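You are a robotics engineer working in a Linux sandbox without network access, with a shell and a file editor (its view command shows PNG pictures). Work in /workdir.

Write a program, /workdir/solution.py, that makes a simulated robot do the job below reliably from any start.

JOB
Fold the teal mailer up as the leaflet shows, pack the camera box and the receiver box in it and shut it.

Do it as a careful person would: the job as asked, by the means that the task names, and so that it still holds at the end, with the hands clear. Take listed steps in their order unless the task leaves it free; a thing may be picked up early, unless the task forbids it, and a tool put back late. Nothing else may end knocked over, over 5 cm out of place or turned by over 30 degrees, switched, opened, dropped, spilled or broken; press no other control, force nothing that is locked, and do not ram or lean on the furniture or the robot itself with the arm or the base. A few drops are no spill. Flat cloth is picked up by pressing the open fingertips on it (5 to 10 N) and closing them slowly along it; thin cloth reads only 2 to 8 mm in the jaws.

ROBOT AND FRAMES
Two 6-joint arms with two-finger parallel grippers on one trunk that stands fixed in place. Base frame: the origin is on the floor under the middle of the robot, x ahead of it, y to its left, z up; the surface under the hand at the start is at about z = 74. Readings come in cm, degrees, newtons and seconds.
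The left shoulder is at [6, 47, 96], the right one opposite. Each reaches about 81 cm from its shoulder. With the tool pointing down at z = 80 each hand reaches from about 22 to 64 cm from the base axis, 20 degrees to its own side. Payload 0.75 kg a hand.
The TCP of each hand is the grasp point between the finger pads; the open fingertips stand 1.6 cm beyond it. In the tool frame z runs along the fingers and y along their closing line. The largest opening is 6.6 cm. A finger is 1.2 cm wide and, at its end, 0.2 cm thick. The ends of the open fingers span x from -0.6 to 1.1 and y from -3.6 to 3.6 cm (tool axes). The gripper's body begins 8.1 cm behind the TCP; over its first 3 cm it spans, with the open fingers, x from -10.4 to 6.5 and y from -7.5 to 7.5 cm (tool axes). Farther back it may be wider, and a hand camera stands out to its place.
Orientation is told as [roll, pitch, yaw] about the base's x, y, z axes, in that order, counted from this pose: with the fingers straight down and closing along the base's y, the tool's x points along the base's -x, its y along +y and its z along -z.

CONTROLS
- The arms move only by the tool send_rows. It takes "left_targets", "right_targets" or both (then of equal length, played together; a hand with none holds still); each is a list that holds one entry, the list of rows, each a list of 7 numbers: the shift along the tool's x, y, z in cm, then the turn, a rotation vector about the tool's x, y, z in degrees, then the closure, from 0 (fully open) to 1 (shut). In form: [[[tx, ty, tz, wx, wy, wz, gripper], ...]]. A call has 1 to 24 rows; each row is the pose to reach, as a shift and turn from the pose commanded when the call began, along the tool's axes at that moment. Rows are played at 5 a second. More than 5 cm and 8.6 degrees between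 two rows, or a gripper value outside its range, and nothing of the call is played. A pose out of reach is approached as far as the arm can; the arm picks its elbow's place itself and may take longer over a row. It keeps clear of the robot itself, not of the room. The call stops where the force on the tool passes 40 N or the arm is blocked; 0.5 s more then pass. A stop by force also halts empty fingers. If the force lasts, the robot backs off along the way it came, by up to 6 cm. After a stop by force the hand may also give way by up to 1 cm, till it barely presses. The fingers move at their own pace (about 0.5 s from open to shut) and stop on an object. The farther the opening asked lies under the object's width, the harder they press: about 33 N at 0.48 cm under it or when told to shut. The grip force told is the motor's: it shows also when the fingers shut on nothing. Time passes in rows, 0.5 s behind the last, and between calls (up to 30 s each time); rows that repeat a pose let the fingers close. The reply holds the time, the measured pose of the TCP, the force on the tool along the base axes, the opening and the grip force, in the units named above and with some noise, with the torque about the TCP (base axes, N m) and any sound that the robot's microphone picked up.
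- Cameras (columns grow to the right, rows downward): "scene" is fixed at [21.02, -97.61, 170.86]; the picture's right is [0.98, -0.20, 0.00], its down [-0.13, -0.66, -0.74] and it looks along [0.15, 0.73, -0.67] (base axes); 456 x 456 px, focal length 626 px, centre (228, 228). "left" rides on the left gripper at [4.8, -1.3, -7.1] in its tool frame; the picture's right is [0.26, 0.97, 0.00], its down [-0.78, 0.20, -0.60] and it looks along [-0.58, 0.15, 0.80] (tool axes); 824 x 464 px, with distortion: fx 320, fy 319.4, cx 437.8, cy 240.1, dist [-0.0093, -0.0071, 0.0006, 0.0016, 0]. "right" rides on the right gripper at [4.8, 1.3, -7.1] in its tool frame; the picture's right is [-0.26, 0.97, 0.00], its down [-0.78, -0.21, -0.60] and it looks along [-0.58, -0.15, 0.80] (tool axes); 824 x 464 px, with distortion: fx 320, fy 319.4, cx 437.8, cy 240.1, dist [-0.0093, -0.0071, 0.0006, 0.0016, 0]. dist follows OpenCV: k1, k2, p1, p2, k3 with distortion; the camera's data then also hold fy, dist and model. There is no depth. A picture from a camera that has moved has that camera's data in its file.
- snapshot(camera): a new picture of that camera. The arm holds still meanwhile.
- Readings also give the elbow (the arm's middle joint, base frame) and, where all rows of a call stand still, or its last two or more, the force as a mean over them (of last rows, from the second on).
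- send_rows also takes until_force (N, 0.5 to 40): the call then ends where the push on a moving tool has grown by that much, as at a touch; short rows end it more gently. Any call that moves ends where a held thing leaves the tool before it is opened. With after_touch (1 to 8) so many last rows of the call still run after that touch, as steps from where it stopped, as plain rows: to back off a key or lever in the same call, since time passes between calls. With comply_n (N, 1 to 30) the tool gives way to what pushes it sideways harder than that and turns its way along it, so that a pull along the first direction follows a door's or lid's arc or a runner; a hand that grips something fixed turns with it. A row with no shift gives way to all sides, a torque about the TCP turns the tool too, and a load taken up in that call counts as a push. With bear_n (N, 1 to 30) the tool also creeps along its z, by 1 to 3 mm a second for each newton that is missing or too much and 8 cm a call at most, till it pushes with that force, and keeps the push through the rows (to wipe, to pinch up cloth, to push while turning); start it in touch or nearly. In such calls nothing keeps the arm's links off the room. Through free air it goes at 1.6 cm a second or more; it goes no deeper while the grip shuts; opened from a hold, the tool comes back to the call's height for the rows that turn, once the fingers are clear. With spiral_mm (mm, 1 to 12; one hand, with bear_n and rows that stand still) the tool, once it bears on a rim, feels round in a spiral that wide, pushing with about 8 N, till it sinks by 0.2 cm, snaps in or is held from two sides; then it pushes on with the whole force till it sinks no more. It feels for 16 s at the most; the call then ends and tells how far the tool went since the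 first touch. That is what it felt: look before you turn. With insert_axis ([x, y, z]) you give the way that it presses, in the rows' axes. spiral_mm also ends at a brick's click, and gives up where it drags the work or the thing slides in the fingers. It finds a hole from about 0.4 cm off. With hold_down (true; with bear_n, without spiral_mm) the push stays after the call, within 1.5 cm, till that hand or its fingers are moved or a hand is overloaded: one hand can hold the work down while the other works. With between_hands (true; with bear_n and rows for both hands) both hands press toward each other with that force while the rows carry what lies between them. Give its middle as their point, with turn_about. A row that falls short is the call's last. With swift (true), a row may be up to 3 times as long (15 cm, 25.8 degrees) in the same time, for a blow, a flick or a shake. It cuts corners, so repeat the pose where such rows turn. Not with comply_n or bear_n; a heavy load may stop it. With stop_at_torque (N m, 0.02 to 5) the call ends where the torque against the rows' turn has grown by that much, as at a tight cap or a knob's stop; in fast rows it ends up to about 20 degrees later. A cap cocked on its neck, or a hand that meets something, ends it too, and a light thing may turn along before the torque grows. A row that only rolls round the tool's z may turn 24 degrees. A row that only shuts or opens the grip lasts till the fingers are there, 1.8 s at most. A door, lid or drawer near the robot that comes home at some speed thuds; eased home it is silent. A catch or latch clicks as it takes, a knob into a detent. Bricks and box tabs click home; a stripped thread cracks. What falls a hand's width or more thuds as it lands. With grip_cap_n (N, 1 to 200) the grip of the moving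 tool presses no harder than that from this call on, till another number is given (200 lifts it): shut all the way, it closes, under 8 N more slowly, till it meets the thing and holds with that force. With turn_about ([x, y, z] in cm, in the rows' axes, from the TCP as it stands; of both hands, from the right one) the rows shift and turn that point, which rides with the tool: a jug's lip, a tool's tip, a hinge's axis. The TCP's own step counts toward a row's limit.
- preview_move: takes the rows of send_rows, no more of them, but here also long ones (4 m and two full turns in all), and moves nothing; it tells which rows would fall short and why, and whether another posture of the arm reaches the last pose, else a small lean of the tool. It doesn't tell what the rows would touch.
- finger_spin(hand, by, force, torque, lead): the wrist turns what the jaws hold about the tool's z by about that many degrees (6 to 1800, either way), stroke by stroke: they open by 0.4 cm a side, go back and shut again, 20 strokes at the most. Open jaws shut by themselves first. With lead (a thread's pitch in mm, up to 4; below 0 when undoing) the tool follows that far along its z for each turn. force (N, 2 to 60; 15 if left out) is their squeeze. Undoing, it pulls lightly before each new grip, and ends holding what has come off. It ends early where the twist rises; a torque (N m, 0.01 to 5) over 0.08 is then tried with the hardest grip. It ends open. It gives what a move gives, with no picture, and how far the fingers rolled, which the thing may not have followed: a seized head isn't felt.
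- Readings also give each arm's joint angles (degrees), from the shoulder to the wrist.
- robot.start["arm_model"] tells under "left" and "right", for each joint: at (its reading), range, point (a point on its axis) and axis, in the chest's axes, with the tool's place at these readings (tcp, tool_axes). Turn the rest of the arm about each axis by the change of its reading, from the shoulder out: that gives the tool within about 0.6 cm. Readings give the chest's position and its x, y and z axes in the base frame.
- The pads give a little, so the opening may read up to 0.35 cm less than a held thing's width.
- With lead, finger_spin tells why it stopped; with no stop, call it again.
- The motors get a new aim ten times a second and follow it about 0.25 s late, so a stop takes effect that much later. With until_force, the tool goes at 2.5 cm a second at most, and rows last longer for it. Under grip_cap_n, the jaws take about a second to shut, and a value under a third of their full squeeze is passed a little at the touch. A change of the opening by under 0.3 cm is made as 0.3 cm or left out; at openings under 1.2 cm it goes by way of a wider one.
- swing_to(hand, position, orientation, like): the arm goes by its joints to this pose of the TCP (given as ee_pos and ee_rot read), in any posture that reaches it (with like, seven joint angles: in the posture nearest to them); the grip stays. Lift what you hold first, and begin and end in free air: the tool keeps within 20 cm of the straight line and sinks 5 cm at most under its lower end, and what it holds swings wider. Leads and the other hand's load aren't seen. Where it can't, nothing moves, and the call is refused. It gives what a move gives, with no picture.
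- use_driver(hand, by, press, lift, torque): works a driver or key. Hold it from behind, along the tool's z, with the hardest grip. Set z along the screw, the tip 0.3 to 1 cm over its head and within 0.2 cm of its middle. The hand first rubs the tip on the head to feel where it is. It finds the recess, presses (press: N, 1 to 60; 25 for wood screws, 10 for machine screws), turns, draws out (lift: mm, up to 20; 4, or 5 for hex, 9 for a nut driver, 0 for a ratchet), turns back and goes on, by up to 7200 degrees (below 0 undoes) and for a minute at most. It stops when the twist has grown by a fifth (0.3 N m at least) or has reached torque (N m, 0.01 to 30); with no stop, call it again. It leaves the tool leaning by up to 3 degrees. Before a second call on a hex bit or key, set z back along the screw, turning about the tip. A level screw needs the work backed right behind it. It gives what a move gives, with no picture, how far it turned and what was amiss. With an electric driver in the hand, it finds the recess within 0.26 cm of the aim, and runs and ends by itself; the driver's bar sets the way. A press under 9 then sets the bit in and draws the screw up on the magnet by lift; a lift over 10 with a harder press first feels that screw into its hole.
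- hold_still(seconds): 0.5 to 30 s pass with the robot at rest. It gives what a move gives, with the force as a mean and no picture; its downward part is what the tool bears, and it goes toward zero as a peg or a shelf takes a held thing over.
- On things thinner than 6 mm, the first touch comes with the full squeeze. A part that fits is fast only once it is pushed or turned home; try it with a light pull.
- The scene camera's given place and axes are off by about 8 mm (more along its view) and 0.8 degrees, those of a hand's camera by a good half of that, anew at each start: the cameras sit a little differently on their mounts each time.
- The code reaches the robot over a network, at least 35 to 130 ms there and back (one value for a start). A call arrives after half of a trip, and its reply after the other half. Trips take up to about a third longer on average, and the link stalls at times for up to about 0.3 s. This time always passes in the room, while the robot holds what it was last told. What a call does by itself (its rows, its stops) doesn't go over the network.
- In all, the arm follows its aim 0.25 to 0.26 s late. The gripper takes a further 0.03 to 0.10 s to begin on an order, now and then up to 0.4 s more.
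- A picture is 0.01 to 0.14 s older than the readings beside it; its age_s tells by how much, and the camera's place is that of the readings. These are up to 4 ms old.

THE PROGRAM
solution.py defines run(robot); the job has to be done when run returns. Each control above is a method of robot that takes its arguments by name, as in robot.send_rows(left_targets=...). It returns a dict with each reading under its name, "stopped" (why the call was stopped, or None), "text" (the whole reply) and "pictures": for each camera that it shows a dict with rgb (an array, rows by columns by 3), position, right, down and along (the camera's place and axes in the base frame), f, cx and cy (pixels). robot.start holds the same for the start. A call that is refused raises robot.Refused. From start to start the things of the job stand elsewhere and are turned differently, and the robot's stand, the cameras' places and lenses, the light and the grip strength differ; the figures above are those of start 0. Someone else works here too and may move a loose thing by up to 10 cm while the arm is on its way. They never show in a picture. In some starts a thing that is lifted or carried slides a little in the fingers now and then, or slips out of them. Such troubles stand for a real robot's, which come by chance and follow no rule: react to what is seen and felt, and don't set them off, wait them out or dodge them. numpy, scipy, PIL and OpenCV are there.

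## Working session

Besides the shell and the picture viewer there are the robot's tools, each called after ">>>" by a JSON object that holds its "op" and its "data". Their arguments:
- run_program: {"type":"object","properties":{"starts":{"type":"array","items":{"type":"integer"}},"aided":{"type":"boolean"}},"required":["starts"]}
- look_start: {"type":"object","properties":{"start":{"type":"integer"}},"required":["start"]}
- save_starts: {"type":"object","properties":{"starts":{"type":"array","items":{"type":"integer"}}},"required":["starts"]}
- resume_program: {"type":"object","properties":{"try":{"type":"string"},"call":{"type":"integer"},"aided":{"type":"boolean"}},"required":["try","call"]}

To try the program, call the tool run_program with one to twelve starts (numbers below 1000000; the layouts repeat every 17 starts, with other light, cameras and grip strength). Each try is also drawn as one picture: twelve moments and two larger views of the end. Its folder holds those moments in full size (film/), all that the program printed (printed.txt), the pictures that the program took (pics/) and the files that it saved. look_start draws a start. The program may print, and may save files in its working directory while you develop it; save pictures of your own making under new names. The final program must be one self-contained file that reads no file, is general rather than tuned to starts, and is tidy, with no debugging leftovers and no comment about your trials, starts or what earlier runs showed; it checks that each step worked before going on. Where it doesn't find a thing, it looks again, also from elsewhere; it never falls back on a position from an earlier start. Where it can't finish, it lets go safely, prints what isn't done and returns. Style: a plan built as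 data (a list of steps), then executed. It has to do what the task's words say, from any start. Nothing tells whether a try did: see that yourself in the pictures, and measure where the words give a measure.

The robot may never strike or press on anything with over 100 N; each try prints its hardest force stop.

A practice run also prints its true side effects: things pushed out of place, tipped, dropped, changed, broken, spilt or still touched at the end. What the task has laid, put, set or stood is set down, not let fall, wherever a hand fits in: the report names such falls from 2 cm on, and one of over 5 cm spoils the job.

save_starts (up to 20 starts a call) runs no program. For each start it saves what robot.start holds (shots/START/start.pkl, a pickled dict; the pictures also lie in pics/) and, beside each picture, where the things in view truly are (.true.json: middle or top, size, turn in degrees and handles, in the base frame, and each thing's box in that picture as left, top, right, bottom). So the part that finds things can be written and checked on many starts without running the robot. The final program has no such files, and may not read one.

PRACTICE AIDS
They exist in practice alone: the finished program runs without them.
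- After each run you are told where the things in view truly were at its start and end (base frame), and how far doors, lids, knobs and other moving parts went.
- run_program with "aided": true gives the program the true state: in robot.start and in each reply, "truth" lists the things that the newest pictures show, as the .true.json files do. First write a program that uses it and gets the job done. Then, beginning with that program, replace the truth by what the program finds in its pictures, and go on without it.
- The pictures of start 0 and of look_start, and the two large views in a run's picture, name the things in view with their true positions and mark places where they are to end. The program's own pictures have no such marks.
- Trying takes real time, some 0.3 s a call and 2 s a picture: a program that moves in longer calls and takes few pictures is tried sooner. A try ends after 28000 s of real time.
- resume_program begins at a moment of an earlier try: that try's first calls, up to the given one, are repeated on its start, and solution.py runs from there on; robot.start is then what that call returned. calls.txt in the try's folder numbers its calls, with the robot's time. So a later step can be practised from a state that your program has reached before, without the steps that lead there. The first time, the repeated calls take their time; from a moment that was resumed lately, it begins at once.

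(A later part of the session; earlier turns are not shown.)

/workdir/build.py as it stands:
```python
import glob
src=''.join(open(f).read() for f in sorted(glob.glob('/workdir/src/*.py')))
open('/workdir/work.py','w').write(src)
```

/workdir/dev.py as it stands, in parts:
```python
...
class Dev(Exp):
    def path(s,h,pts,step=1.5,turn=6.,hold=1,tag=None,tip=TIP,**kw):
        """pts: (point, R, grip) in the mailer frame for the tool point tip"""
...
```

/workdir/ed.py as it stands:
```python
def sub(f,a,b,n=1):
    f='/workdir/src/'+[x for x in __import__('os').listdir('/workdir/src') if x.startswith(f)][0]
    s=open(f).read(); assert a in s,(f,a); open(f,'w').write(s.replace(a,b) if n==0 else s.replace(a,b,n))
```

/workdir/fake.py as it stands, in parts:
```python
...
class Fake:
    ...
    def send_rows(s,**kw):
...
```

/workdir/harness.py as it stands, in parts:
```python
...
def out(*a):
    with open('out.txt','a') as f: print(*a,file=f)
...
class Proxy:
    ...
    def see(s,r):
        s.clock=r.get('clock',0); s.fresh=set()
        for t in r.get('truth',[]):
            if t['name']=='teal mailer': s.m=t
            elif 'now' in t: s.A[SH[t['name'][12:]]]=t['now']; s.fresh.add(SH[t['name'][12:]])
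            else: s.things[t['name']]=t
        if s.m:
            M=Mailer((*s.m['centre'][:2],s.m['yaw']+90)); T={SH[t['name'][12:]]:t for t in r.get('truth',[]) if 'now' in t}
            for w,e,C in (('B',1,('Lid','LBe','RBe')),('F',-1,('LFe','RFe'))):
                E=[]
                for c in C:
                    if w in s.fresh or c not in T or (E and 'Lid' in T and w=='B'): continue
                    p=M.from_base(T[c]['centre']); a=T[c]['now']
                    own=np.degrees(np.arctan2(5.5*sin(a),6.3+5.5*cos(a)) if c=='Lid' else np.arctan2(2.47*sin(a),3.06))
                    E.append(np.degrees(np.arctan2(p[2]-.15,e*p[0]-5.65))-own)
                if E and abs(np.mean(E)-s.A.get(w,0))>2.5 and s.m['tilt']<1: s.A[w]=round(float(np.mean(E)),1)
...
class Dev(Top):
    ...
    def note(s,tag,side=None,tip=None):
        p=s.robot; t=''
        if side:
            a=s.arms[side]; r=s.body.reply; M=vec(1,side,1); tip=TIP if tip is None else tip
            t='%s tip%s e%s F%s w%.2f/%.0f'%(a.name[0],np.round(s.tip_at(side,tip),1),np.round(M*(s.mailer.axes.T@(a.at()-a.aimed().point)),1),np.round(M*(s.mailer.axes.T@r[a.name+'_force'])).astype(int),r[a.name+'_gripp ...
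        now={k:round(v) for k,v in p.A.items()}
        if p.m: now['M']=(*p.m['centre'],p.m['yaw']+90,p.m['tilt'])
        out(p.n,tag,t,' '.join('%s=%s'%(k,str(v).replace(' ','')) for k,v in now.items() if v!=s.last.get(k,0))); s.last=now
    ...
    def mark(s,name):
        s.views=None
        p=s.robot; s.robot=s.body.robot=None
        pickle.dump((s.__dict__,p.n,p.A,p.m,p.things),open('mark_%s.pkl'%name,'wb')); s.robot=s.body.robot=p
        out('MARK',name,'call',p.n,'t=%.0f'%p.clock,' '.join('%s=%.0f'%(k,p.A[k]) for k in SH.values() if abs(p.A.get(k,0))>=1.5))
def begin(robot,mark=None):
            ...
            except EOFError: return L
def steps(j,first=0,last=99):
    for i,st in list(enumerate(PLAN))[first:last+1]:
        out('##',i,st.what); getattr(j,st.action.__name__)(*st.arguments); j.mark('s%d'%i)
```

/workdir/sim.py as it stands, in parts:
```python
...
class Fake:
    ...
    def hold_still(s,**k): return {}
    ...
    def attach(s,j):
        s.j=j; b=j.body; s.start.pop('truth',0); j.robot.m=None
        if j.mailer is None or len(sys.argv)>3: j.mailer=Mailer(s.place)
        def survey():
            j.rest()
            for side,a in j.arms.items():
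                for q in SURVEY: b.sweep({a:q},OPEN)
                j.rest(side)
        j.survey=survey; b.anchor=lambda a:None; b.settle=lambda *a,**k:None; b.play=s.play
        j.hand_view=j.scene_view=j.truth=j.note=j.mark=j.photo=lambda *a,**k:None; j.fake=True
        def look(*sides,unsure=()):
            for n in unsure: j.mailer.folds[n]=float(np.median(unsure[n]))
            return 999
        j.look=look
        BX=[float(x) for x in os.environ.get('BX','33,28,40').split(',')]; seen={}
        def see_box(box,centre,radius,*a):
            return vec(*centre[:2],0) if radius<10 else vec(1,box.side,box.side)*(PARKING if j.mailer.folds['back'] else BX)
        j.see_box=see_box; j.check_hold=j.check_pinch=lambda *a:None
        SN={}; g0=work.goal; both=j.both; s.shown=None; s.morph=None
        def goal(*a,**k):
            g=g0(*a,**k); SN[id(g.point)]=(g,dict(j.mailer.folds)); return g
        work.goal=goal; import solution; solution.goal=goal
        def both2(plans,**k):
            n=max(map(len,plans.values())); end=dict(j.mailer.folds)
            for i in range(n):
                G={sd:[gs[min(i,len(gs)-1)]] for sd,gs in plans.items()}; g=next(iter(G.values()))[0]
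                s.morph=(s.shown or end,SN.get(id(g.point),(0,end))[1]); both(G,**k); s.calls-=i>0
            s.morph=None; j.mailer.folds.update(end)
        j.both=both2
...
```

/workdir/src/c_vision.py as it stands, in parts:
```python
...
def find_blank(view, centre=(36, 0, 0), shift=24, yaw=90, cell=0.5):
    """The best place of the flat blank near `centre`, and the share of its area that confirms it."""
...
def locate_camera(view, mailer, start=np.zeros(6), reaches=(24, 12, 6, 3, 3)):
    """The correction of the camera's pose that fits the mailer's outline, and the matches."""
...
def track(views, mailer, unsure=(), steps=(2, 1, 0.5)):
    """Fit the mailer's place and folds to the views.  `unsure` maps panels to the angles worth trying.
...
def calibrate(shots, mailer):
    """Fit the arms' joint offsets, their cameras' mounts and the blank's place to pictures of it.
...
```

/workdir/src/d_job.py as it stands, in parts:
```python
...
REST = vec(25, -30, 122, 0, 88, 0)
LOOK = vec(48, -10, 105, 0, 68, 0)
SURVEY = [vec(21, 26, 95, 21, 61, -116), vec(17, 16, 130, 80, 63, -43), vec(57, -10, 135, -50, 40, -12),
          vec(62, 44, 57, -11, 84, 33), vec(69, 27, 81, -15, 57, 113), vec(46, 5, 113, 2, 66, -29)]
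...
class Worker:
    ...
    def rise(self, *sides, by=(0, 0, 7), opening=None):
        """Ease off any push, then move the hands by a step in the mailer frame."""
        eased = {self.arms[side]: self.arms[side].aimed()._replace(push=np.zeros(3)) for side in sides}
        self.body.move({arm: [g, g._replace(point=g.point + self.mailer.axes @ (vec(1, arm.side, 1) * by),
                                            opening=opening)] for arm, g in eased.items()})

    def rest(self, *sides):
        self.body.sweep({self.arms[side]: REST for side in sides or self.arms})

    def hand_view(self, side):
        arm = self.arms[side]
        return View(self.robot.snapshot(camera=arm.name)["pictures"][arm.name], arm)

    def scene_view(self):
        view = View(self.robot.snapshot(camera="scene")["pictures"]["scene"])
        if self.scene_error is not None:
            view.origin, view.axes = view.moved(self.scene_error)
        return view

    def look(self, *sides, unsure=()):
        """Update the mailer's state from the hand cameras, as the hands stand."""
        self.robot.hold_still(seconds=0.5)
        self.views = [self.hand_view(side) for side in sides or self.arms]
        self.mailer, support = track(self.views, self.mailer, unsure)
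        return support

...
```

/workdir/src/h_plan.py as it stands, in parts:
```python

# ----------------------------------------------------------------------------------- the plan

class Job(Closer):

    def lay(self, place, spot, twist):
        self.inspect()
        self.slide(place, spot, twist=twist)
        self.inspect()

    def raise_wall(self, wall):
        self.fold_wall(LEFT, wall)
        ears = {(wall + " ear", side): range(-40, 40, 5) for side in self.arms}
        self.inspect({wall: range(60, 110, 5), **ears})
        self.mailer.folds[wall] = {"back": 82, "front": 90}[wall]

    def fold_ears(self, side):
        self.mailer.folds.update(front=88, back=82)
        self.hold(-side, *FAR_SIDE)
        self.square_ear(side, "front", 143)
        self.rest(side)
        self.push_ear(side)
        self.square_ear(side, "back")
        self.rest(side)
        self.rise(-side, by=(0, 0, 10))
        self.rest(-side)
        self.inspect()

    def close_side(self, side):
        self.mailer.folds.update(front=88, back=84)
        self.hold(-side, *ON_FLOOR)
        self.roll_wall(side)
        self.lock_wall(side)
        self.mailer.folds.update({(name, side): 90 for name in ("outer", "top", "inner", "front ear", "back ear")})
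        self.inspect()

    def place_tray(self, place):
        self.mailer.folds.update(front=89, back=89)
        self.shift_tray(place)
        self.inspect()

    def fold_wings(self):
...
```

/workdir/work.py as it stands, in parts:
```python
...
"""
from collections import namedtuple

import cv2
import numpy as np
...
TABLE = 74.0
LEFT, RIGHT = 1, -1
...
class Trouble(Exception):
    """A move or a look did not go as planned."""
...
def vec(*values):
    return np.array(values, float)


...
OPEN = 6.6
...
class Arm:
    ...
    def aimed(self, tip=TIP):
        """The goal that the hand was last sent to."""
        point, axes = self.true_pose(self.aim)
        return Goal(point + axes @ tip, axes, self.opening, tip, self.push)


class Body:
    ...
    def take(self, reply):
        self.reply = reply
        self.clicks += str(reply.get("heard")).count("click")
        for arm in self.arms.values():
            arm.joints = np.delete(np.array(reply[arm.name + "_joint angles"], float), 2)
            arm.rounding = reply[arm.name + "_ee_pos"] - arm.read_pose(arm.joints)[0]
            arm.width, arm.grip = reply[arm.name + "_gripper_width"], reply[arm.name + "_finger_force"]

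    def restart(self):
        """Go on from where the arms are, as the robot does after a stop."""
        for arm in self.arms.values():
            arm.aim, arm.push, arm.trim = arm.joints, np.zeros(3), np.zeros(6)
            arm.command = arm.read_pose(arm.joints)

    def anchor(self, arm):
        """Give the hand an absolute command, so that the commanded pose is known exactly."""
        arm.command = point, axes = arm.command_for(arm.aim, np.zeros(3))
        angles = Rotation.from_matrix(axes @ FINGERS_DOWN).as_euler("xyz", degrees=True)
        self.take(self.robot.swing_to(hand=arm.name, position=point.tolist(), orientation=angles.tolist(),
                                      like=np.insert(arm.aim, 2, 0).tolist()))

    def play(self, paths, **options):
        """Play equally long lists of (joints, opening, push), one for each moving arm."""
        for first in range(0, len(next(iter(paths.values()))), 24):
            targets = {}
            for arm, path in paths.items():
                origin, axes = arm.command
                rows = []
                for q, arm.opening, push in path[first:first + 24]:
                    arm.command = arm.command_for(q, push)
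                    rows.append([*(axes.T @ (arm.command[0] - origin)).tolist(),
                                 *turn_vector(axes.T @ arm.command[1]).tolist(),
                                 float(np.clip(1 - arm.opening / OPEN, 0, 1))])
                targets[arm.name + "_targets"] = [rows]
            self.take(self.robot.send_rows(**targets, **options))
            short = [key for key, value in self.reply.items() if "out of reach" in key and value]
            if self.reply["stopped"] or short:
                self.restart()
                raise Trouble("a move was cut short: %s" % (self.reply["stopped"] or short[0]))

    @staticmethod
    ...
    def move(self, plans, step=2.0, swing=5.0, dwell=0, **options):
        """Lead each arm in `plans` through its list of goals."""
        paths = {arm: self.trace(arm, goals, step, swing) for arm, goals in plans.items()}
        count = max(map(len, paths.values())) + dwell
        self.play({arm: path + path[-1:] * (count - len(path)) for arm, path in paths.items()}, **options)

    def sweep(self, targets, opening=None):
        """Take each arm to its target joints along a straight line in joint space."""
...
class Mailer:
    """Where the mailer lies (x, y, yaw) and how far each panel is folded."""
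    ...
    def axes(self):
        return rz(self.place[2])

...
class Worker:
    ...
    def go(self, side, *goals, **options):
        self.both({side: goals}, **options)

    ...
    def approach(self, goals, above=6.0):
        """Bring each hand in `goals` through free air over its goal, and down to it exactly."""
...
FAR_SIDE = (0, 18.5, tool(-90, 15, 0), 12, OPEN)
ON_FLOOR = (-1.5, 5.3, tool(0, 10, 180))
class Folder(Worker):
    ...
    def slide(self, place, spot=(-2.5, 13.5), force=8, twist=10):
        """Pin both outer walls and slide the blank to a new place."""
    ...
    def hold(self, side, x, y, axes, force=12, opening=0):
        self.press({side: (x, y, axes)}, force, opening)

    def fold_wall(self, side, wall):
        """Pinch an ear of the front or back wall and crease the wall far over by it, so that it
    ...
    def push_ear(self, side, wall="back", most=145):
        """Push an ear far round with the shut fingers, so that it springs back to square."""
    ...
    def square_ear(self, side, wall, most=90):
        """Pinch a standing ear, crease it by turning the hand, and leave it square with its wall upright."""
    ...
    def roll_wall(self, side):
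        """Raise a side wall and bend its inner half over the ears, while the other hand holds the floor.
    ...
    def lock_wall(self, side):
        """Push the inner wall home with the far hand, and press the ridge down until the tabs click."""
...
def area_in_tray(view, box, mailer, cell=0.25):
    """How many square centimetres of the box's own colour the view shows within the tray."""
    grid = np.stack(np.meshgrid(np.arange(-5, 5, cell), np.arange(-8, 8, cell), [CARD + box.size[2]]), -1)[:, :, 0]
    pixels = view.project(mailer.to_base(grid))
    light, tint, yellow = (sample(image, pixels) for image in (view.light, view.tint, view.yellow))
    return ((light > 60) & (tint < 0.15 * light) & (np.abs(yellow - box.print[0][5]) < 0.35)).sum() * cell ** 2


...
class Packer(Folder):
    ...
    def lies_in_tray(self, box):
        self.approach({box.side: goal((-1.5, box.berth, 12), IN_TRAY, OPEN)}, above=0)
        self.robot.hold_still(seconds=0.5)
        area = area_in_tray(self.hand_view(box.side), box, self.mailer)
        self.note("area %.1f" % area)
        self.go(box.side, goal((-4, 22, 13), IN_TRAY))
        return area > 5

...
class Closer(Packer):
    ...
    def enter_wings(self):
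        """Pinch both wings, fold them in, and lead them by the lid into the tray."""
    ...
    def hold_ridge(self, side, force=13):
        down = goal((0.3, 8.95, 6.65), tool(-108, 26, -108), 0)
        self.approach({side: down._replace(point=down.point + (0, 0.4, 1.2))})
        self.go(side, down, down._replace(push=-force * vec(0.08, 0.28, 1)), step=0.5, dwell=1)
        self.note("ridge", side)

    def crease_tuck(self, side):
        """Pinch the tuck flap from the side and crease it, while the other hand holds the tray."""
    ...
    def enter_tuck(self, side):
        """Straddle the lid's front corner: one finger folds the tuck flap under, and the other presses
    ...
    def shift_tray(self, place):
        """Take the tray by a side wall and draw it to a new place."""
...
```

```bash
cd /workdir && python3 - <<'E'
from ed import sub
sub('f',"(np.abs(yellow - box.print[0][5]) < 0.35))","((yellow > 0.35) == (box.print[0][5] > 0)))")
sub('f',"return area > 5","return area > 8")
sub('a','''            self.take(self.robot.send_rows(**targets, **options))
''','''            try:
                self.take(self.robot.send_rows(**targets, **options))
            except self.robot.Refused as refusal:
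                self.restart()
                raise Trouble("a move was refused: %s" % refusal)
''')
sub('a','''        self.take(self.robot.swing_to(hand=arm.name, position=point.tolist(), orientation=angles.tolist(),
                                      like=np.insert(arm.aim, 2, 0).tolist()))''','''        try:
            self.take(self.robot.swing_to(hand=arm.name, position=point.tolist(), orientation=angles.tolist(),
                                          like=np.insert(arm.aim, 2, 0).tolist()))
        except self.robot.Refused:
            self.restart()''')
sub('a','from collections import namedtuple\n','from collections import namedtuple\nfrom contextlib import suppress\n')
s=open('src/d_job.py').read()
s=s[:s.index("    def look(self")]+'''    def let_go(self):
        """Set down or release whatever the hands hold, and draw them back into free air."""
        for arm in self.arms.values():
            if arm.width > 3 and arm.grip > 12:
                with suppress(Trouble):
                    held = arm.aimed()
                    self.body.move({arm: [held._replace(point=vec(*held.point[:2], TABLE + 0.5))]}, until_force=15)
        for arm in self.arms.values():
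            now = arm.aimed()._replace(push=np.zeros(3), opening=OPEN if arm.width > 2 else 2)
            back = now.point - 5 * now.axes[:, 2]
            for point in (now.point, back, vec(*back[:2], max(back[2], TABLE + 14))):
                with suppress(Trouble):
                    self.body.move({arm: [now._replace(point=point)]}, dwell=2)
            self.body.anchor(arm)

    def look(self, *sides, unsure=()):
        """Update the mailer's state from the hand cameras, as the hands stand."""
        self.robot.hold_still(seconds=0.5)
        self.views = [self.hand_view(side) for side in sides or self.arms]
        mailer, support = track(self.views, self.mailer, unsure)
        if support < 70 * len(self.views):
            mailer, support = track(self.views + [self.scene_view()], self.mailer, unsure, steps=(6, 4, 2, 1, 0.5))
        if support >= 70 * len(self.views):
            self.mailer = mailer
        return support

    def inspect(self, unsure=()):
        """Draw both hands back and look at the mailer from either side."""
        for joints in (LOOK, REST):
            self.body.sweep({arm: joints for arm in self.arms.values()}, OPEN)
            if self.look(unsure=unsure) >= 140:
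                return
        raise Trouble("the mailer does not look as it should")

    def survey(self):
        """Find the flat blank, and use it as the target to calibrate arms and cameras."""
        for arm in self.arms.values():
            self.body.anchor(arm)
        self.rest()
        self.scene_error = None
        place, share = find_blank(self.scene_view())
        self.mailer, shots = Mailer(place), {}
        for side, arm in self.arms.items():
            shots[arm] = []
            for joints in SURVEY:
                self.body.sweep({arm: joints}, OPEN)
                self.robot.hold_still(seconds=0.5)
                view = self.hand_view(side)
                rough = Mailer(find_blank(view, place, 6, 10)[0])
                shots[arm].append((view, locate_camera(view, rough)[1]))
            self.rest(side)
        scene = self.scene_view()
        if np.abs((find_blank(scene)[0] - place) / (1, 1, 4)).max() > 1:
            raise Trouble("the mailer moved while the cameras were being calibrated")
        error = calibrate(shots, self.mailer)
        self.note("cal %.2f share %.2f %s" % (error, share, [[0 if m is None else len(m.owners) for _, m in own] for own in shots.values()]))
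        if error > 1.5 or min(sum(matches is not None for _, matches in own) for own in shots.values()) < 3:
            raise Trouble("the pictures of the flat mailer do not agree")
        self.scene_error = locate_camera(scene, self.mailer)[0]
'''
open('src/d_job.py','w').write(s)
open('src/h_plan.py','w').write('''

# ----------------------------------------------------------------------------------- the plan

class Job(Closer):

    def lies_at(self, place):
        return np.abs((self.mailer.place - place) / (1.5, 1.5, 6)).max() < 1

    def lay(self, place, spot, twist):
        if not self.lies_at(place):
            self.slide(place, spot, twist=twist)
            self.inspect()
        if not self.lies_at(place):
            raise Trouble("the mailer did not slide to its place")

    def raise_wall(self, wall):
        self.fold_wall(LEFT, wall)
        ears = {(wall + " ear", side): range(-40, 40, 5) for side in self.arms}
        self.inspect({wall: range(0, 110, 5), **ears})
        if self.mailer.folds[wall] < 60:
            raise Trouble("the %s wall did not stay up" % wall)
        self.mailer.folds[wall] = {"back": 82, "front": 90}[wall]

    def fold_ears(self, side):
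        self.mailer.folds.update(front=88, back=82)
        self.hold(-side, *FAR_SIDE)
        self.square_ear(side, "front", 143)
        self.rest(side)
        self.push_ear(side)
        self.square_ear(side, "back")
        self.rest(side)
        self.rise(-side, by=(0, 0, 10))
        self.rest(-side)
        self.inspect()

    def close_side(self, side):
        self.mailer.folds.update(front=88, back=84)
        self.hold(-side, *ON_FLOOR)
        self.roll_wall(side)
        self.lock_wall(side)
        self.mailer.folds.update({(name, side): 90 for name in ("outer", "top", "inner", "front ear", "back ear")})
        self.inspect()

    def place_tray(self, place):
        self.mailer.folds.update(front=89, back=89)
        self.shift_tray(place)
        self.inspect()

    def fold_wings(self):
        self.enter_wings()
        self.inspect()

    def fold_tuck(self):
        self.mailer.folds["lid"] = 40
        self.hold_ridge(LEFT)
        self.crease_tuck(RIGHT)
        self.rise(RIGHT, by=(-2, 8, 6))
        self.body.sweep({self.arms[RIGHT]: LOOK}, OPEN)
        self.mailer.folds.update(lid=44, tuck=56)
        self.look(RIGHT)

    def shut_lid(self):
        self.enter_tuck(RIGHT)
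        self.inspect()

    def carry_out(self, step):
        """Try a step until it has worked, but no more often than it allows."""
        for attempt in range(step.attempts):
            try:
                if attempt and self.scene_error is not None:
                    self.inspect()
                step.action(self, *step.arguments)
                return True
            except Trouble as trouble:
                print("Trouble at '%s': %s." % (step.what, trouble))
                self.let_go()
        return False


Step = namedtuple("Step", "what action arguments attempts", defaults=((), 2))
PLAN = [
    Step("find the flat mailer", Job.survey),
    Step("set the camera box aside", Job.park, ["camera box"]),
    Step("set the receiver box aside", Job.park, ["receiver box"]),
    Step("look at the mailer", Job.inspect),
    Step("lay the mailer square", Job.lay, [(30, 0, 0), (0, 13.5), 10]),
    Step("fold the back wall up", Job.raise_wall, ["back"]),
    Step("slide the mailer out", Job.lay, [(41, 0, 0), (-2.5, 13.5), 55]),
    Step("fold the front wall up", Job.raise_wall, ["front"]),
    Step("slide the mailer back", Job.lay, [(37.5, 0, 0), (-2.5, 13.5), 55]),
    Step("fold the left ears in", Job.fold_ears, [LEFT]),
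    Step("fold the right ears in", Job.fold_ears, [RIGHT]),
    Step("roll the left wall over its ears", Job.close_side, [LEFT]),
    Step("roll the right wall over its ears", Job.close_side, [RIGHT]),
    Step("set the tray square", Job.place_tray, [(40, 0, 0)]),
    Step("pack the camera box", Job.pack, ["camera box"]),
    Step("pack the receiver box", Job.pack, ["receiver box"]),
    Step("look at the tray", Job.inspect),
    Step("fold the lid's wings in", Job.fold_wings),
    Step("fold the tuck flap", Job.fold_tuck),
    Step("shut the lid", Job.shut_lid),
]
''')
s=open('harness.py').read()
s=s[:s.index('def steps(')]+'''def steps(j,first=0,last=99):
    work.print=lambda *a: out('RETRY',*a)
    for i,st in list(enumerate(PLAN))[first:last+1]:
        out('##',i,st.what)
        if not j.carry_out(st): out('EXC gave up'); return
        j.mark('s%d'%i)
'''
s=s.replace("        if not p.m: pass","")
s=s.replace("            else: s.things[t['name']]=t","""            else:
                o=s.things.get(t['name']); s.things[t['name']]=t
                if o and 'centre' in t and np.linalg.norm(np.subtract(t['centre'],o['centre']))>1 and 'box' in t['name']: out('   moved',s.n,t['name'],t['centre'],t.get('yaw'),t.get('tilt'))""")
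s=s.replace("s.clock=r.get('clock',0)","s.clock=r.get('clock',getattr(s,'clock',0))")
open('harness.py','w').write(s)
E
python3 build.py; cat > solution.py <<'E'
import sys; sys.path.insert(0,'/workdir')
from harness import *
@guarded
def run(robot):
    j=begin(robot); steps(j)
E
python3 - <<'E'
s=open('/workdir/sim.py').read()
s=s.replace("j.survey=survey;","j.survey=survey; PLAN[0]=PLAN[0]._replace(action=lambda j:survey()); work.area_in_tray=lambda *a:20;")
s=s.replace("j.mailer.folds[n]=float(np.median(unsure[n]))","j.mailer.folds[n]=float(np.clip(j.mailer.folds[n],min(unsure[n]),max(unsure[n])) if n in('front','back','lid','tuck') else np.median(unsure[n]))")
open('/workdir/sim.py','w').write(s)
E
python3 sim.py 39 18 37 | grep -v "finger-\|^lock_wall\|^pinch"; grep -c . /tmp/fk/out.txt; grep "RETRY\|EXC" /tmp/fk/out.txt
```

```text
press:793 slide:823 lay:1300 {r q4: 12.3}
press:794 slide:823 lay:1300 {r q4: 11.2}
slide:835 lay:1300 carry_out:1361 {r q4: 9.3, l mount-Lid: -0.1, l mount-Lw: -0.1, r mount-Lid: -0.1, r mount-Rw: -0.1}
inspect:740 raise_wall:1308 carry_out:1361 {l SWtip-Lw: 1.1}
fold_wall:864 raise_wall:1306 carry_out:1361 {l jump: 24.1}
fold_wall:884 raise_wall:1306 carry_out:1361 {l table: 1.3}
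square_ear:926 fold_ears:1319 carry_out:1361 {l SWtip-LFe: 1.6, r SWtip-RFe: 1.6}
roll_wall:955 close_side:1328 carry_out:1361 {l SWtip-Li: 2.1, r SWtip-Ri: 2.1}
roll_wall:968 close_side:1328 carry_out:1361 {hands tip/rail: 2.0, hands rail/tip: 2.0}
rise:695 lock_wall:982 close_side:1329 {r rail-Li: 0.5, l rail-Ri: 0.5}
rise:695 lock_wall:1009 close_side:1329 {r cam-Lid: 1.0, l cam-Lid: 1.0}
pack:1158 carry_out:1361 {l cam-Lid: 1.2, r cam-Lid: 1.2}
pack:1160 carry_out:1361 {l cam-Lid: 1.2, r cam-Lid: 1.2}
rise:695 enter_wings:1208 fold_wings:1339 {hands rail/rail: 1.9}
hold_ridge:1220 fold_tuck:1344 carry_out:1361 {l SWtip-Lid: 0.8, l SWtip-T: 1.7, l SWtip-Lw: 0.9}
crease_tuck:1231 fold_tuck:1345 carry_out:1361 {r SWtip-T: 2.1}
calls 327 rows 3267
20
```

```bash
cd /workdir && grep -h look runs/095*/out.txt | awk '{for(i=1;i<=NF;i++) if($i=="n") printf "%s ",$(i+1)}'; python3 - <<'E'
from ed import sub
sub('g','''        self.approach({side: down._replace(point=down.point + (0, 0.4, 1.2))})
        self.go(side, down, down''','''        self.approach({side: down._replace(point=down.point + (0, 3, 2.5))}, above=4)
        self.go(side, down._replace(point=down.point + (0, 0.4, 1.2)), down, down''')
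E
python3 build.py
```

```text
322 265 191 192 422 473 469 432 389 439 313 286 210 210 443 476 480 481 430 456 324 297 223 223 409 487 485 447 399 451 
```

>>> {"op": "run_program", "data": {"starts": [1,2,3,5,7,8,9,10,13,14,15,16], "aided": true}}

```text
start 1: the program ran to its end; ended at 791 s after 383 calls; force stops 0; side effects: none; picture: runs/100_start1/film.png
truly, at the start (base frame, cm): teal mailer middle [30.7, -8.3, 74.1], turned -118.0 degrees; camera box middle [30.3, 29.0, 75.0], turned -140.0 degrees; teal mailer inside top [31.1, -8.5, 74.3], turned -118.0 degrees; receiver box middle [34.1, -37.2, 74.9], turned 47.0 degrees; teal mailer right back ear middle [33.1, -22.5, 74.1], turned to 0.0 degrees (shut 90.0, open 0.0); teal mailer right lid wing middle [41.3, -25.7, 74.1], turned to 0.0 degrees (shut 90.0, open 0.0); teal mailer left outer wall middle [36.5, 2.8, 74.1], turned to -0.0 degrees (shut 90.0, open 0.0); teal mailer left wall top middle [38.1, 5.9, 74.1], turned to 0.0 degrees (shut 90.0, open 0.0); teal mailer right outer wall middle [24.9, -19.4, 74.1], turned to -0.0 degrees (shut 90.0, open 0.0); teal mailer back wall middle [38.5, -12.3, 74.1], turned to -0.0 degrees (shut 90.0, open 0.0); teal mailer right wall top middle [23.3, -22.5, 74.1], turned to 0.0 degrees (shut 90.0, open 0.0); teal mailer left front ear middle [28.3, 5.9, 74.1], turned to -0.0 degrees (shut 90.0, open 0.0); teal mailer left inner wall middle [39.7, 8.9, 74.1], turned to 0.0 degrees (shut 90.0, open 0.0); teal mailer lid middle [46.2, -16.3, 74.1], turned to -0.0 degrees (shut 90.0, open 0.0); teal mailer right inner wall middle [21.7, -25.5, 74.1], turned to 0.0 degrees (shut 90.0, open 0.0); teal mailer left back ear middle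 [43.7, -2.1, 74.1], turned to 0.0 degrees (shut 90.0, open 0.0)
truly, at the end (base frame, cm): teal mailer middle [41.3, -11.3, 74.1], turned -72.0 degrees; camera box middle [35.6, 43.3, 75.0], turned -180.0 degrees; teal mailer inside top [41.7, -11.2, 74.3], turned -72.0 degrees; receiver box middle [36.1, -42.8, 74.9], turned -1.0 degrees; teal mailer left lid wing middle [46.4, 1.4, 85.6], turned to 0.0 degrees (shut 90.0, open 0.0); teal mailer left inner wall middle [36.4, 3.7, 80.0], turned to 15.5 degrees (shut 90.0, open 0.0); teal mailer lid middle [49.7, -8.6, 85.5], turned to -0.1 degrees (shut 90.0, open 0.0); teal mailer tuck flap middle [51.8, -7.9, 93.5], turned to -0.0 degrees (shut 90.0, open 0.0); teal mailer left back ear middle [42.2, -0.6, 77.7], turned to 67.8 degrees (shut 90.0, open 0.0); teal mailer left wall top middle [36.6, 3.3, 76.6], turned to 49.3 degrees (shut 90.0, open 0.0); teal mailer left front ear middle [34.7, -3.7, 77.7], turned to 83.5 degrees (shut 90.0, open 0.0); teal mailer back wall middle [47.5, -9.3, 77.2], turned to 74.7 degrees (shut 90.0, open 0.0); teal mailer left outer wall middle [37.5, 0.4, 75.2], turned to 19.8 degrees (shut 90.0, open 0.0); teal mailer front wall middle [35.2, -13.3, 77.2], turned to 75.8 degrees (shut 90.0, open 0.0); teal mailer right lid wing middle [52.9, -18.6, 85.6], turned to 0.1 degrees (shut 90.0, open 0.0); teal mailer right back ear middle [48.0, -18.8, 77.7], turned to 85.8 degrees (shut 90.0, open 0.0)
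truly, parts that move: teal mailer right back ear turns from 90 (shut) to 0 (open) degrees: 0 at the start, -11.8 to 146 on the way, 85.8 at the end; teal mailer right lid wing turns from 90 (shut) to 0 (open) degrees: 0 at the start, 0 to 0.1 on the way, 0.1 at the end; teal mailer left outer wall turns from 90 (shut) to 0 (open) degrees: -0 at the start, -1 to 90.4 on the way, 19.8 at the end; teal mailer left wall top turns from 90 (shut) to 0 (open) degrees: 0 at the start, -0.7 to 88.4 on the way, 49.3 at the end; teal mailer right outer wall turns from 90 (shut) to 0 (open) degrees: -0 at the start, -12.1 to 0.9 on the way, 0 at the end; teal mailer back wall turns from 90 (shut) to 0 (open) degrees: -0 at the start, -0 to 141.7 on the way, 74.7 at the end; teal mailer right wall top turns from 90 (shut) to 0 (open) degrees: 0 at the start, -0.7 to 3.5 on the way, -0.1 at the end; teal mailer left front ear turns from 90 (shut) to 0 (open) degrees: -0 at the start, -47.8 to 141.5 on the way, 83.5 at the end

start 2: the program ran to its end; ended at 161 s after 104 calls; force stops 0; side effects: none; picture: runs/100_start2/film.png
truly, at the start (base frame, cm): teal mailer middle [29.5, -1.4, 74.1], turned -60.0 degrees; camera box middle [29.9, 28.6, 75.0], turned 31.0 degrees; teal mailer inside top [29.9, -1.2, 74.3], turned -60.0 degrees; receiver box middle [27.3, -28.2, 74.9], turned 94.0 degrees; teal mailer right wall top middle [37.4, -15.3, 74.1], turned to 0.0 degrees (shut 90.0, open 0.0); teal mailer right inner wall middle [39.1, -18.3, 74.1], turned to 0.0 degrees (shut 90.0, open 0.0); teal mailer right outer wall middle [35.7, -12.3, 74.1], turned to -0.0 degrees (shut 90.0, open 0.0); teal mailer right back ear middle [42.7, -7.1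, 74.1], turned to 0.0 degrees (shut 90.0, open 0.0); teal mailer right front ear middle [27.7, -15.7, 74.1], turned to -0.0 degrees (shut 90.0, open 0.0); teal mailer right lid wing middle [49.9, -1.9, 74.1], turned to 0.0 degrees (shut 90.0, open 0.0); teal mailer back wall middle [37.2, 2.9, 74.1], turned to -0.0 degrees (shut 90.0, open 0.0); teal mailer front wall middle [21.9, -5.8, 74.1], turned to 0.0 degrees (shut 90.0, open 0.0); teal mailer left back ear middle [31.3, 12.8, 74.1], turned to 0.0 degrees (shut 90.0, open 0.0); teal mailer left lid wing middle [39.5, 16.4, 74.1], turned to 0.0 degrees (shut 90.0, open 0.0); teal mailer left outer wall middle [23.3, 9.4, 74.1], turned to -0.0 degrees (shut 90.0, open 0.0); teal mailer lid middle [44.7, 7.2, 74.1], turned to -0.0 degrees (shut 90.0, open 0.0)
truly, at the end (base frame, cm): teal mailer middle [29.5, -1.4, 74.1], turned -60.0 degrees; camera box middle [35.6, 43.4, 75.0], turned 1.0 degrees; teal mailer inside top [29.9, -1.2, 74.3], turned -60.0 degrees; receiver box middle [35.5, -42.8, 74.9], turned -178.0 degrees; teal mailer right outer wall middle [35.7, -12.3, 74.1], turned to -0.0 degrees (shut 90.0, open 0.0); teal mailer left outer wall middle [23.3, 9.4, 74.1], turned to -0.0 degrees (shut 90.0, open 0.0); teal mailer right wall top middle [37.4, -15.3, 74.1], turned to 0.0 degrees (shut 90.0, open 0.0); teal mailer left wall top middle [21.6, 12.4, 74.1], turned to 0.0 degrees (shut 90.0, open 0.0); teal mailer right inner wall middle [39.1, -18.3, 74.1], turned to 0.0 degrees (shut 90.0, open 0.0); teal mailer left inner wall middle [19.9, 15.4, 74.1], turned to 0.0 degrees (shut 90.0, open 0.0); teal mailer left back ear middle [31.3, 12.8, 74.1], turned to 0.0 degrees (shut 90.0,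 open 0.0); teal mailer right back ear middle [42.7, -7.1, 74.1], turned to 0.0 degrees (shut 90.0, open 0.0); teal mailer right front ear middle [27.7, -15.7, 74.1], turned to -0.0 degrees (shut 90.0, open 0.0); teal mailer back wall middle [37.2, 2.9, 74.1], turned to -0.0 degrees (shut 90.0, open 0.0); teal mailer front wall middle [21.9, -5.8, 74.1], turned to 0.0 degrees (shut 90.0, open 0.0); teal mailer left lid wing middle [39.5, 16.4, 74.1], turned to 0.0 degrees (shut 90.0, open 0.0)
truly, parts that move: teal mailer right wall top turns from 90 (shut) to 0 (open) degrees: 0 at the start, 0 to 0 on the way, 0 at the end; teal mailer right inner wall turns from 90 (shut) to 0 (open) degrees: 0 at the start, 0 to 0 on the way, 0 at the end; teal mailer right outer wall turns from 90 (shut) to 0 (open) degrees: -0 at the start, -0 to -0 on the way, -0 at the end; teal mailer right back ear turns from 90 (shut) to 0 (open) degrees: 0 at the start, 0 to 0 on the way, 0 at the end; teal mailer right front ear turns from 90 (shut) to 0 (open) degrees: -0 at the start, -0 to -0 on the way, -0 at the end; teal mailer right lid wing turns from 90 (shut) to 0 (open) degrees: 0 at the start, 0 to 0 on the way, 0 at the end; teal mailer back wall turns from 90 (shut) to 0 (open) degrees: -0 at the start, -0 to -0 on the way, -0 at the end; teal mailer front wall turns from 90 (shut) to 0 (open) degrees: 0 at the start, 0 to 0 on the way, 0 at the end

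start 3: the program ran to its end; ended at 1095 s after 563 calls; force stops 0; side effects: none; picture: runs/100_start3/film.png
truly, at the start (base frame, cm): teal mailer middle [38.7, -10.4, 74.1], turned -121.0 degrees; camera box middle [36.7, 27.9, 75.0], turned -107.0 degrees; teal mailer inside top [39.0, -10.6, 74.3], turned -121.0 degrees; receiver box middle [42.5, -36.4, 74.9], turned 89.0 degrees; teal mailer right outer wall middle [32.2, -21.1, 74.1], turned to -0.0 degrees (shut 90.0, open 0.0); teal mailer right back ear middle [40.1, -24.7, 74.1], turned to 0.0 degrees (shut 90.0, open 0.0); teal mailer right wall top middle [30.4, -24.1, 74.1], turned to 0.0 degrees (shut 90.0, open 0.0); teal mailer right inner wall middle [28.6, -27.0, 74.1], turned to 0.0 degrees (shut 90.0, open 0.0); teal mailer left front ear middle [37.2, 3.9, 74.1], turned to -0.0 degrees (shut 90.0, open 0.0); teal mailer right front ear middle [25.3, -15.8, 74.1], turned to -0.0 degrees (shut 90.0, open 0.0); teal mailer back wall middle [46.2, -15.0, 74.1], turned to -0.0 degrees (shut 90.0, open 0.0); teal mailer right lid wing middle [48.2, -28.4, 74.1], turned to 0.0 degrees (shut 90.0, open 0.0); teal mailer left outer wall middle [45.1, 0.3, 74.1], turned to -0.0 degrees (shut 90.0, open 0.0); teal mailer left wall top middle [46.9, 3.3, 74.1], turned to 0.0 degrees (shut 90.0, open 0.0); teal mailer front wall middle [31.1, -5.9, 74.1], turned to 0.0 degrees (shut 90.0, open 0.0); teal mailer left inner wall middle [48.7, 6.2, 74.1], turned to 0.0 degrees (shut 90.0, open 0.0)
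truly, at the end (base frame, cm): teal mailer left wall top middle [39.4, 9.1, 80.4], turned to 91.7 degrees (shut 90.0, open 0.0); teal mailer right wall top middle [39.7, -9.0, 80.4], turned to 93.0 degrees (shut 90.0, open 0.0); teal mailer left lid wing middle [39.5, 8.3, 77.9], turned to 88.8 degrees (shut 90.0, open 0.0); teal mailer left outer wall middle [39.4, 9.4, 77.3], turned to 89.6 degrees (shut 90.0, open 0.0); teal mailer left inner wall middle [39.4, 8.7, 77.3], turned to 87.9 degrees (shut 90.0, open 0.0); teal mailer right lid wing middle [39.8, -8.2, 77.9], turned to 89.0 degrees (shut 90.0, open 0.0); teal mailer right outer wall middle [39.7, -9.3, 77.3], turned to 89.6 degrees (shut 90.0, open 0.0); teal mailer right inner wall middle [39.6, -8.6, 77.3], turned to 86.4 degrees (shut 90.0, open 0.0); teal mailer lid middle [39.6, 0.1, 80.2], turned to 91.5 degrees (shut 90.0, open 0.0); teal mailer front wall middle [33.8, 0.0, 77.3], turned to 89.3 degrees (shut 90.0, open 0.0); teal mailer tuck flap middle [34.1, 0.0, 77.2], turned to 88.1 degrees (shut 90.0, open 0.0); teal mailer back wall middle [45.1, 0.1, 77.3], turned to 90.9 degrees (shut 90.0, open 0.0)
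truly, parts that move: teal mailer right outer wall turns from 90 (shut) to 0 (open) degrees: -0 at the start, -13.3 to 90.4 on the way, 89.6 at the end; teal mailer right back ear turns from 90 (shut) to 0 (open) degrees: 0 at the start, -14 to 141.9 on the way, 89.5 at the end; teal mailer right wall top turns from 90 (shut) to 0 (open) degrees: 0 at the start, -0.6 to 98.1 on the way, 93 at the end; teal mailer right inner wall turns from 90 (shut) to 0 (open) degrees: 0 at the start, 0 to 108.5 on the way, 86.4 at the end; teal mailer left front ear turns from 90 (shut) to 0 (open) degrees: -0 at the start, -46.9 to 142.7 on the way, 89.5 at the end; teal mailer right front ear turns from 90 (shut) to 0 (open) degrees: -0 at the start, -39.6 to 140.7 on the way, 89.5 at the end; teal mailer back wall turns from 90 (shut) to 0 (open) degrees: -0 at the start, -0 to 142.7 on the way, 90.9 at the end; teal mailer right lid wing turns from 90 (shut) to 0 (open) degrees: 0 at the start, 0 to 92.2 on the way, 89 at the end

start 5: the program ran to its end; ended at 1044 s after 516 calls; force stops 0; side effects: none; picture: runs/100_start5/film.png
truly, at the start (base frame, cm): teal mailer middle [34.5, -10.3, 74.1], turned -119.0 degrees; camera box middle [30.0, 31.8, 75.0], turned -13.0 degrees; teal mailer inside top [34.9, -10.5, 74.3], turned -119.0 degrees; receiver box middle [31.3, -40.9, 74.9], turned 28.0 degrees; teal mailer left front ear middle [32.5, 4.0, 74.1], turned to -0.0 degrees (shut 90.0, open 0.0); teal mailer right back ear middle [36.6, -24.5, 74.1], turned to 0.0 degrees (shut 90.0, open 0.0); teal mailer right outer wall middle [28.5, -21.2, 74.1], turned to -0.0 degrees (shut 90.0, open 0.0); teal mailer left wall top middle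 [42.2, 3.7, 74.1], turned to 0.0 degrees (shut 90.0, open 0.0); teal mailer right wall top middle [26.9, -24.3, 74.1], turned to 0.0 degrees (shut 90.0, open 0.0); teal mailer left outer wall middle [40.6, 0.7, 74.1], turned to -0.0 degrees (shut 90.0, open 0.0); teal mailer left inner wall middle [43.9, 6.7, 74.1], turned to 0.0 degrees (shut 90.0, open 0.0); teal mailer right inner wall middle [25.2, -27.3, 74.1], turned to 0.0 degrees (shut 90.0, open 0.0); teal mailer right lid wing middle [44.8, -27.9, 74.1], turned to 0.0 degrees (shut 90.0, open 0.0); teal mailer back wall middle [42.3, -14.5, 74.1], turned to -0.0 degrees (shut 90.0, open 0.0); teal mailer front wall middle [26.9, -6.1, 74.1], turned to 0.0 degrees (shut 90.0, open 0.0); teal mailer right front ear middle [21.4, -16.2, 74.1], turned to -0.0 degrees (shut 90.0, open 0.0)
truly, at the end (base frame, cm): teal mailer left wall top middle [39.5, 9.0, 80.4], turned to 91.8 degrees (shut 90.0, open 0.0); teal mailer right wall top middle [40.1, -9.0, 80.4], turned to 93.3 degrees (shut 90.0, open 0.0); teal mailer left lid wing middle [39.6, 8.3, 77.9], turned to 88.9 degrees (shut 90.0, open 0.0); teal mailer right lid wing middle [40.2, -8.2, 77.9], turned to 89.0 degrees (shut 90.0, open 0.0); teal mailer left outer wall middle [39.5, 9.4, 77.3], turned to 89.6 degrees (shut 90.0, open 0.0); teal mailer right outer wall middle [40.1, -9.3, 77.3], turned to 89.6 degrees (shut 90.0, open 0.0); teal mailer left inner wall middle [39.5, 8.7, 77.3], turned to 87.7 degrees (shut 90.0, open 0.0); teal mailer right inner wall middle [40.1, -8.6, 77.3], turned to 86.1 degrees (shut 90.0, open 0.0); teal mailer lid middle [39.8, 0.0, 80.2], turned to 91.5 degrees (shut 90.0, open 0.0); teal mailer front wall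 middle [34.1, -0.2, 77.3], turned to 89.3 degrees (shut 90.0, open 0.0); teal mailer tuck flap middle [34.4, -0.1, 77.2], turned to 88.1 degrees (shut 90.0, open 0.0); teal mailer back wall middle [45.4, 0.2, 77.3], turned to 90.9 degrees (shut 90.0, open 0.0)
truly, parts that move: teal mailer left front ear turns from 90 (shut) to 0 (open) degrees: -0 at the start, -48.2 to 142 on the way, 89.5 at the end; teal mailer right back ear turns from 90 (shut) to 0 (open) degrees: 0 at the start, -14.1 to 143.8 on the way, 89.5 at the end; teal mailer right outer wall turns from 90 (shut) to 0 (open) degrees: -0 at the start, -17.7 to 90.4 on the way, 89.6 at the end; teal mailer left wall top turns from 90 (shut) to 0 (open) degrees: 0 at the start, -1.5 to 94.7 on the way, 91.8 at the end; teal mailer right wall top turns from 90 (shut) to 0 (open) degrees: 0 at the start, -0.5 to 98.2 on the way, 93.3 at the end; teal mailer left outer wall turns from 90 (shut) to 0 (open) degrees: -0 at the start, -0.4 to 91.9 on the way, 89.6 at the end; teal mailer left inner wall turns from 90 (shut) to 0 (open) degrees: 0 at the start, 0 to 110.5 on the way, 87.7 at the end; teal mailer right inner wall turns from 90 (shut) to 0 (open) degrees: 0 at the start, 0 to 108.7 on the way, 86.1 at the end

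start 7: the program ran to its end; ended at 1048 s after 496 calls; force stops 0; side effects: none; picture: runs/100_start7/film.png
truly, at the start (base frame, cm): teal mailer middle [34.8, -12.3, 74.1], turned -89.0 degrees; camera box middle [35.3, 23.6, 75.0], turned 42.0 degrees; teal mailer inside top [35.2, -12.3, 74.3], turned -89.0 degrees; receiver box middle [40.2, -41.2, 74.9], turned 33.0 degrees; teal mailer right back ear middle [43.7, -23.7, 74.1], turned to 0.0 degrees (shut 90.0, open 0.0); teal mailer right wall top middle [35.1, -28.3, 74.1], turned to 0.0 degrees (shut 90.0, open 0.0); teal mailer right inner wall middle [35.1, -31.8, 74.1], turned to 0.0 degrees (shut 90.0, open 0.0); teal mailer right outer wall middle [35.0, -24.8, 74.1], turned to 0.0 degrees (shut 90.0, open 0.0); teal mailer right lid wing middle [52.5, -22.6, 74.1], turned to 0.0 degrees (shut 90.0, open 0.0); teal mailer right front ear middle [26.4, -24.0, 74.1], turned to -0.0 degrees (shut 90.0, open 0.0); teal mailer back wall middle [43.7, -12.2, 74.1], turned to 0.0 degrees (shut 90.0, open 0.0); teal mailer lid middle [52.3, -12.1, 74.1], turned to 0.0 degrees (shut 90.0, open 0.0); teal mailer left front ear middle [26.0, -1.0, 74.1], turned to -0.0 degrees (shut 90.0, open 0.0); teal mailer left wall top middle [34.6, 3.6, 74.1], turned to 0.0 degrees (shut 90.0, open 0.0); teal mailer left inner wall middle [34.5, 7.1, 74.1], turned to 0.0 degrees (shut 90.0, open 0.0); teal mailer left outer wall middle [34.7, 0.2, 74.1], turned to -0.0 degrees (shut 90.0, open 0.0)
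truly, at the end (base frame, cm): teal mailer right wall top middle [40.5, -9.0, 80.4], turned to 92.4 degrees (shut 90.0, open 0.0); teal mailer left wall top middle [39.4, 9.0, 80.4], turned to 92.5 degrees (shut 90.0, open 0.0); teal mailer right lid wing middle [40.6, -8.2, 77.9], turned to 89.0 degrees (shut 90.0, open 0.0); teal mailer left lid wing middle [39.5, 8.2, 77.9], turned to 88.9 degrees (shut 90.0, open 0.0); teal mailer right outer wall middle [40.5, -9.3, 77.3], turned to 89.6 degrees (shut 90.0, open 0.0); teal mailer left outer wall middle [39.3, 9.3, 77.3], turned to 89.6 degrees (shut 90.0, open 0.0); teal mailer right inner wall middle [40.5, -8.6, 77.3], turned to 87.0 degrees (shut 90.0, open 0.0); teal mailer left inner wall middle [39.4, 8.6, 77.3], turned to 87.0 degrees (shut 90.0, open 0.0); teal mailer lid middle [40.0, 0.0, 80.2], turned to 91.5 degrees (shut 90.0, open 0.0); teal mailer front wall middle [34.2, -0.3, 77.3], turned to 89.2 degrees (shut 90.0, open 0.0); teal mailer tuck flap middle [34.6, -0.3, 77.2], turned to 88.1 degrees (shut 90.0, open 0.0); teal mailer back wall middle [45.5, 0.4, 77.3], turned to 90.9 degrees (shut 90.0, open 0.0)
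truly, parts that move: teal mailer right back ear turns from 90 (shut) to 0 (open) degrees: 0 at the start, -12 to 143.6 on the way, 89.5 at the end; teal mailer right wall top turns from 90 (shut) to 0 (open) degrees: 0 at the start, -0.6 to 98 on the way, 92.4 at the end; teal mailer right inner wall turns from 90 (shut) to 0 (open) degrees: 0 at the start, -0.1 to 104.4 on the way, 87 at the end; teal mailer right outer wall turns from 90 (shut) to 0 (open) degrees: 0 at the start, -13.1 to 90.4 on the way, 89.6 at the end; teal mailer right lid wing turns from 90 (shut) to 0 (open) degrees: 0 at the start, 0 to 93.2 on the way, 89 at the end; teal mailer right front ear turns from 90 (shut) to 0 (open) degrees: -0 at the start, -37.7 to 140.3 on the way, 89.5 at the end; teal mailer back wall turns from 90 (shut) to 0 (open) degrees: 0 at the start, 0 to 141.9 on the way, 90.9 at the end; teal mailer lid turns from 90 (shut) to 0 (open) degrees: 0 at the start, -0.1 to 91.5 on the way, 91.5 at the end

start 8: the program ran to its end; ended at 1041 s after 519 calls; force stops 0; side effects: none; picture: runs/100_start8/film.png
truly, at the start (base frame, cm): teal mailer middle [34.1, -9.3, 74.1], turned -111.0 degrees; camera box middle [32.3, 27.1, 75.0], turned -23.0 degrees; teal mailer inside top [34.4, -9.4, 74.3], turned -111.0 degrees; receiver box middle [33.0, -40.9, 74.9], turned -27.0 degrees; teal mailer right back ear middle [38.1, -23.1, 74.1], turned to 0.0 degrees (shut 90.0, open 0.0); teal mailer right outer wall middle [29.6, -21.0, 74.1], turned to -0.0 degrees (shut 90.0, open 0.0); teal mailer right wall top middle [28.4, -24.2, 74.1], turned to 0.0 degrees (shut 90.0, open 0.0); teal mailer right inner wall middle [27.1, -27.4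, 74.1], turned to 0.0 degrees (shut 90.0, open 0.0); teal mailer right lid wing middle [46.6, -25.4, 74.1], turned to 0.0 degrees (shut 90.0, open 0.0); teal mailer back wall middle [42.3, -12.4, 74.1], turned to -0.0 degrees (shut 90.0, open 0.0); teal mailer right front ear middle [21.9, -16.9, 74.1], turned to -0.0 degrees (shut 90.0, open 0.0); teal mailer left front ear middle [30.1, 4.5, 74.1], turned to -0.0 degrees (shut 90.0, open 0.0); teal mailer lid middle [50.4, -15.5, 74.1], turned to -0.0 degrees (shut 90.0, open 0.0); teal mailer front wall middle [25.9, -6.2, 74.1], turned to 0.0 degrees (shut 90.0, open 0.0); teal mailer left outer wall middle [38.5, 2.4, 74.1], turned to -0.0 degrees (shut 90.0, open 0.0); teal mailer left wall top middle [39.8, 5.6, 74.1], turned to 0.0 degrees (shut 90.0, open 0.0)
truly, at the end (base frame, cm): teal mailer right wall top middle [40.6, -9.4, 80.4], turned to 91.7 degrees (shut 90.0, open 0.0); teal mailer left wall top middle [40.1, 8.7, 80.5], turned to 87.3 degrees (shut 90.0, open 0.0); teal mailer right lid wing middle [40.7, -8.6, 77.9], turned to 89.0 degrees (shut 90.0, open 0.0); teal mailer right outer wall middle [40.7, -9.7, 77.3], turned to 89.6 degrees (shut 90.0, open 0.0); teal mailer left lid wing middle [40.3, 7.9, 77.9], turned to 88.8 degrees (shut 90.0, open 0.0); teal mailer left outer wall middle [40.1, 9.0, 77.3], turned to 89.6 degrees (shut 90.0, open 0.0); teal mailer right inner wall middle [40.6, -9.0, 77.3], turned to 87.7 degrees (shut 90.0, open 0.0); teal mailer left inner wall middle [40.1, 8.3, 77.4], turned to 92.2 degrees (shut 90.0, open 0.0); teal mailer lid middle [40.4, -0.3, 80.2], turned to 91.5 degrees (shut 90.0, open 0.0); teal mailer front wall middle [34.7, -0.5, 77.3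], turned to 89.3 degrees (shut 90.0, open 0.0); teal mailer tuck flap middle [35.0, -0.5, 77.2], turned to 88.1 degrees (shut 90.0, open 0.0); teal mailer back wall middle [46.0, -0.2, 77.3], turned to 90.9 degrees (shut 90.0, open 0.0)
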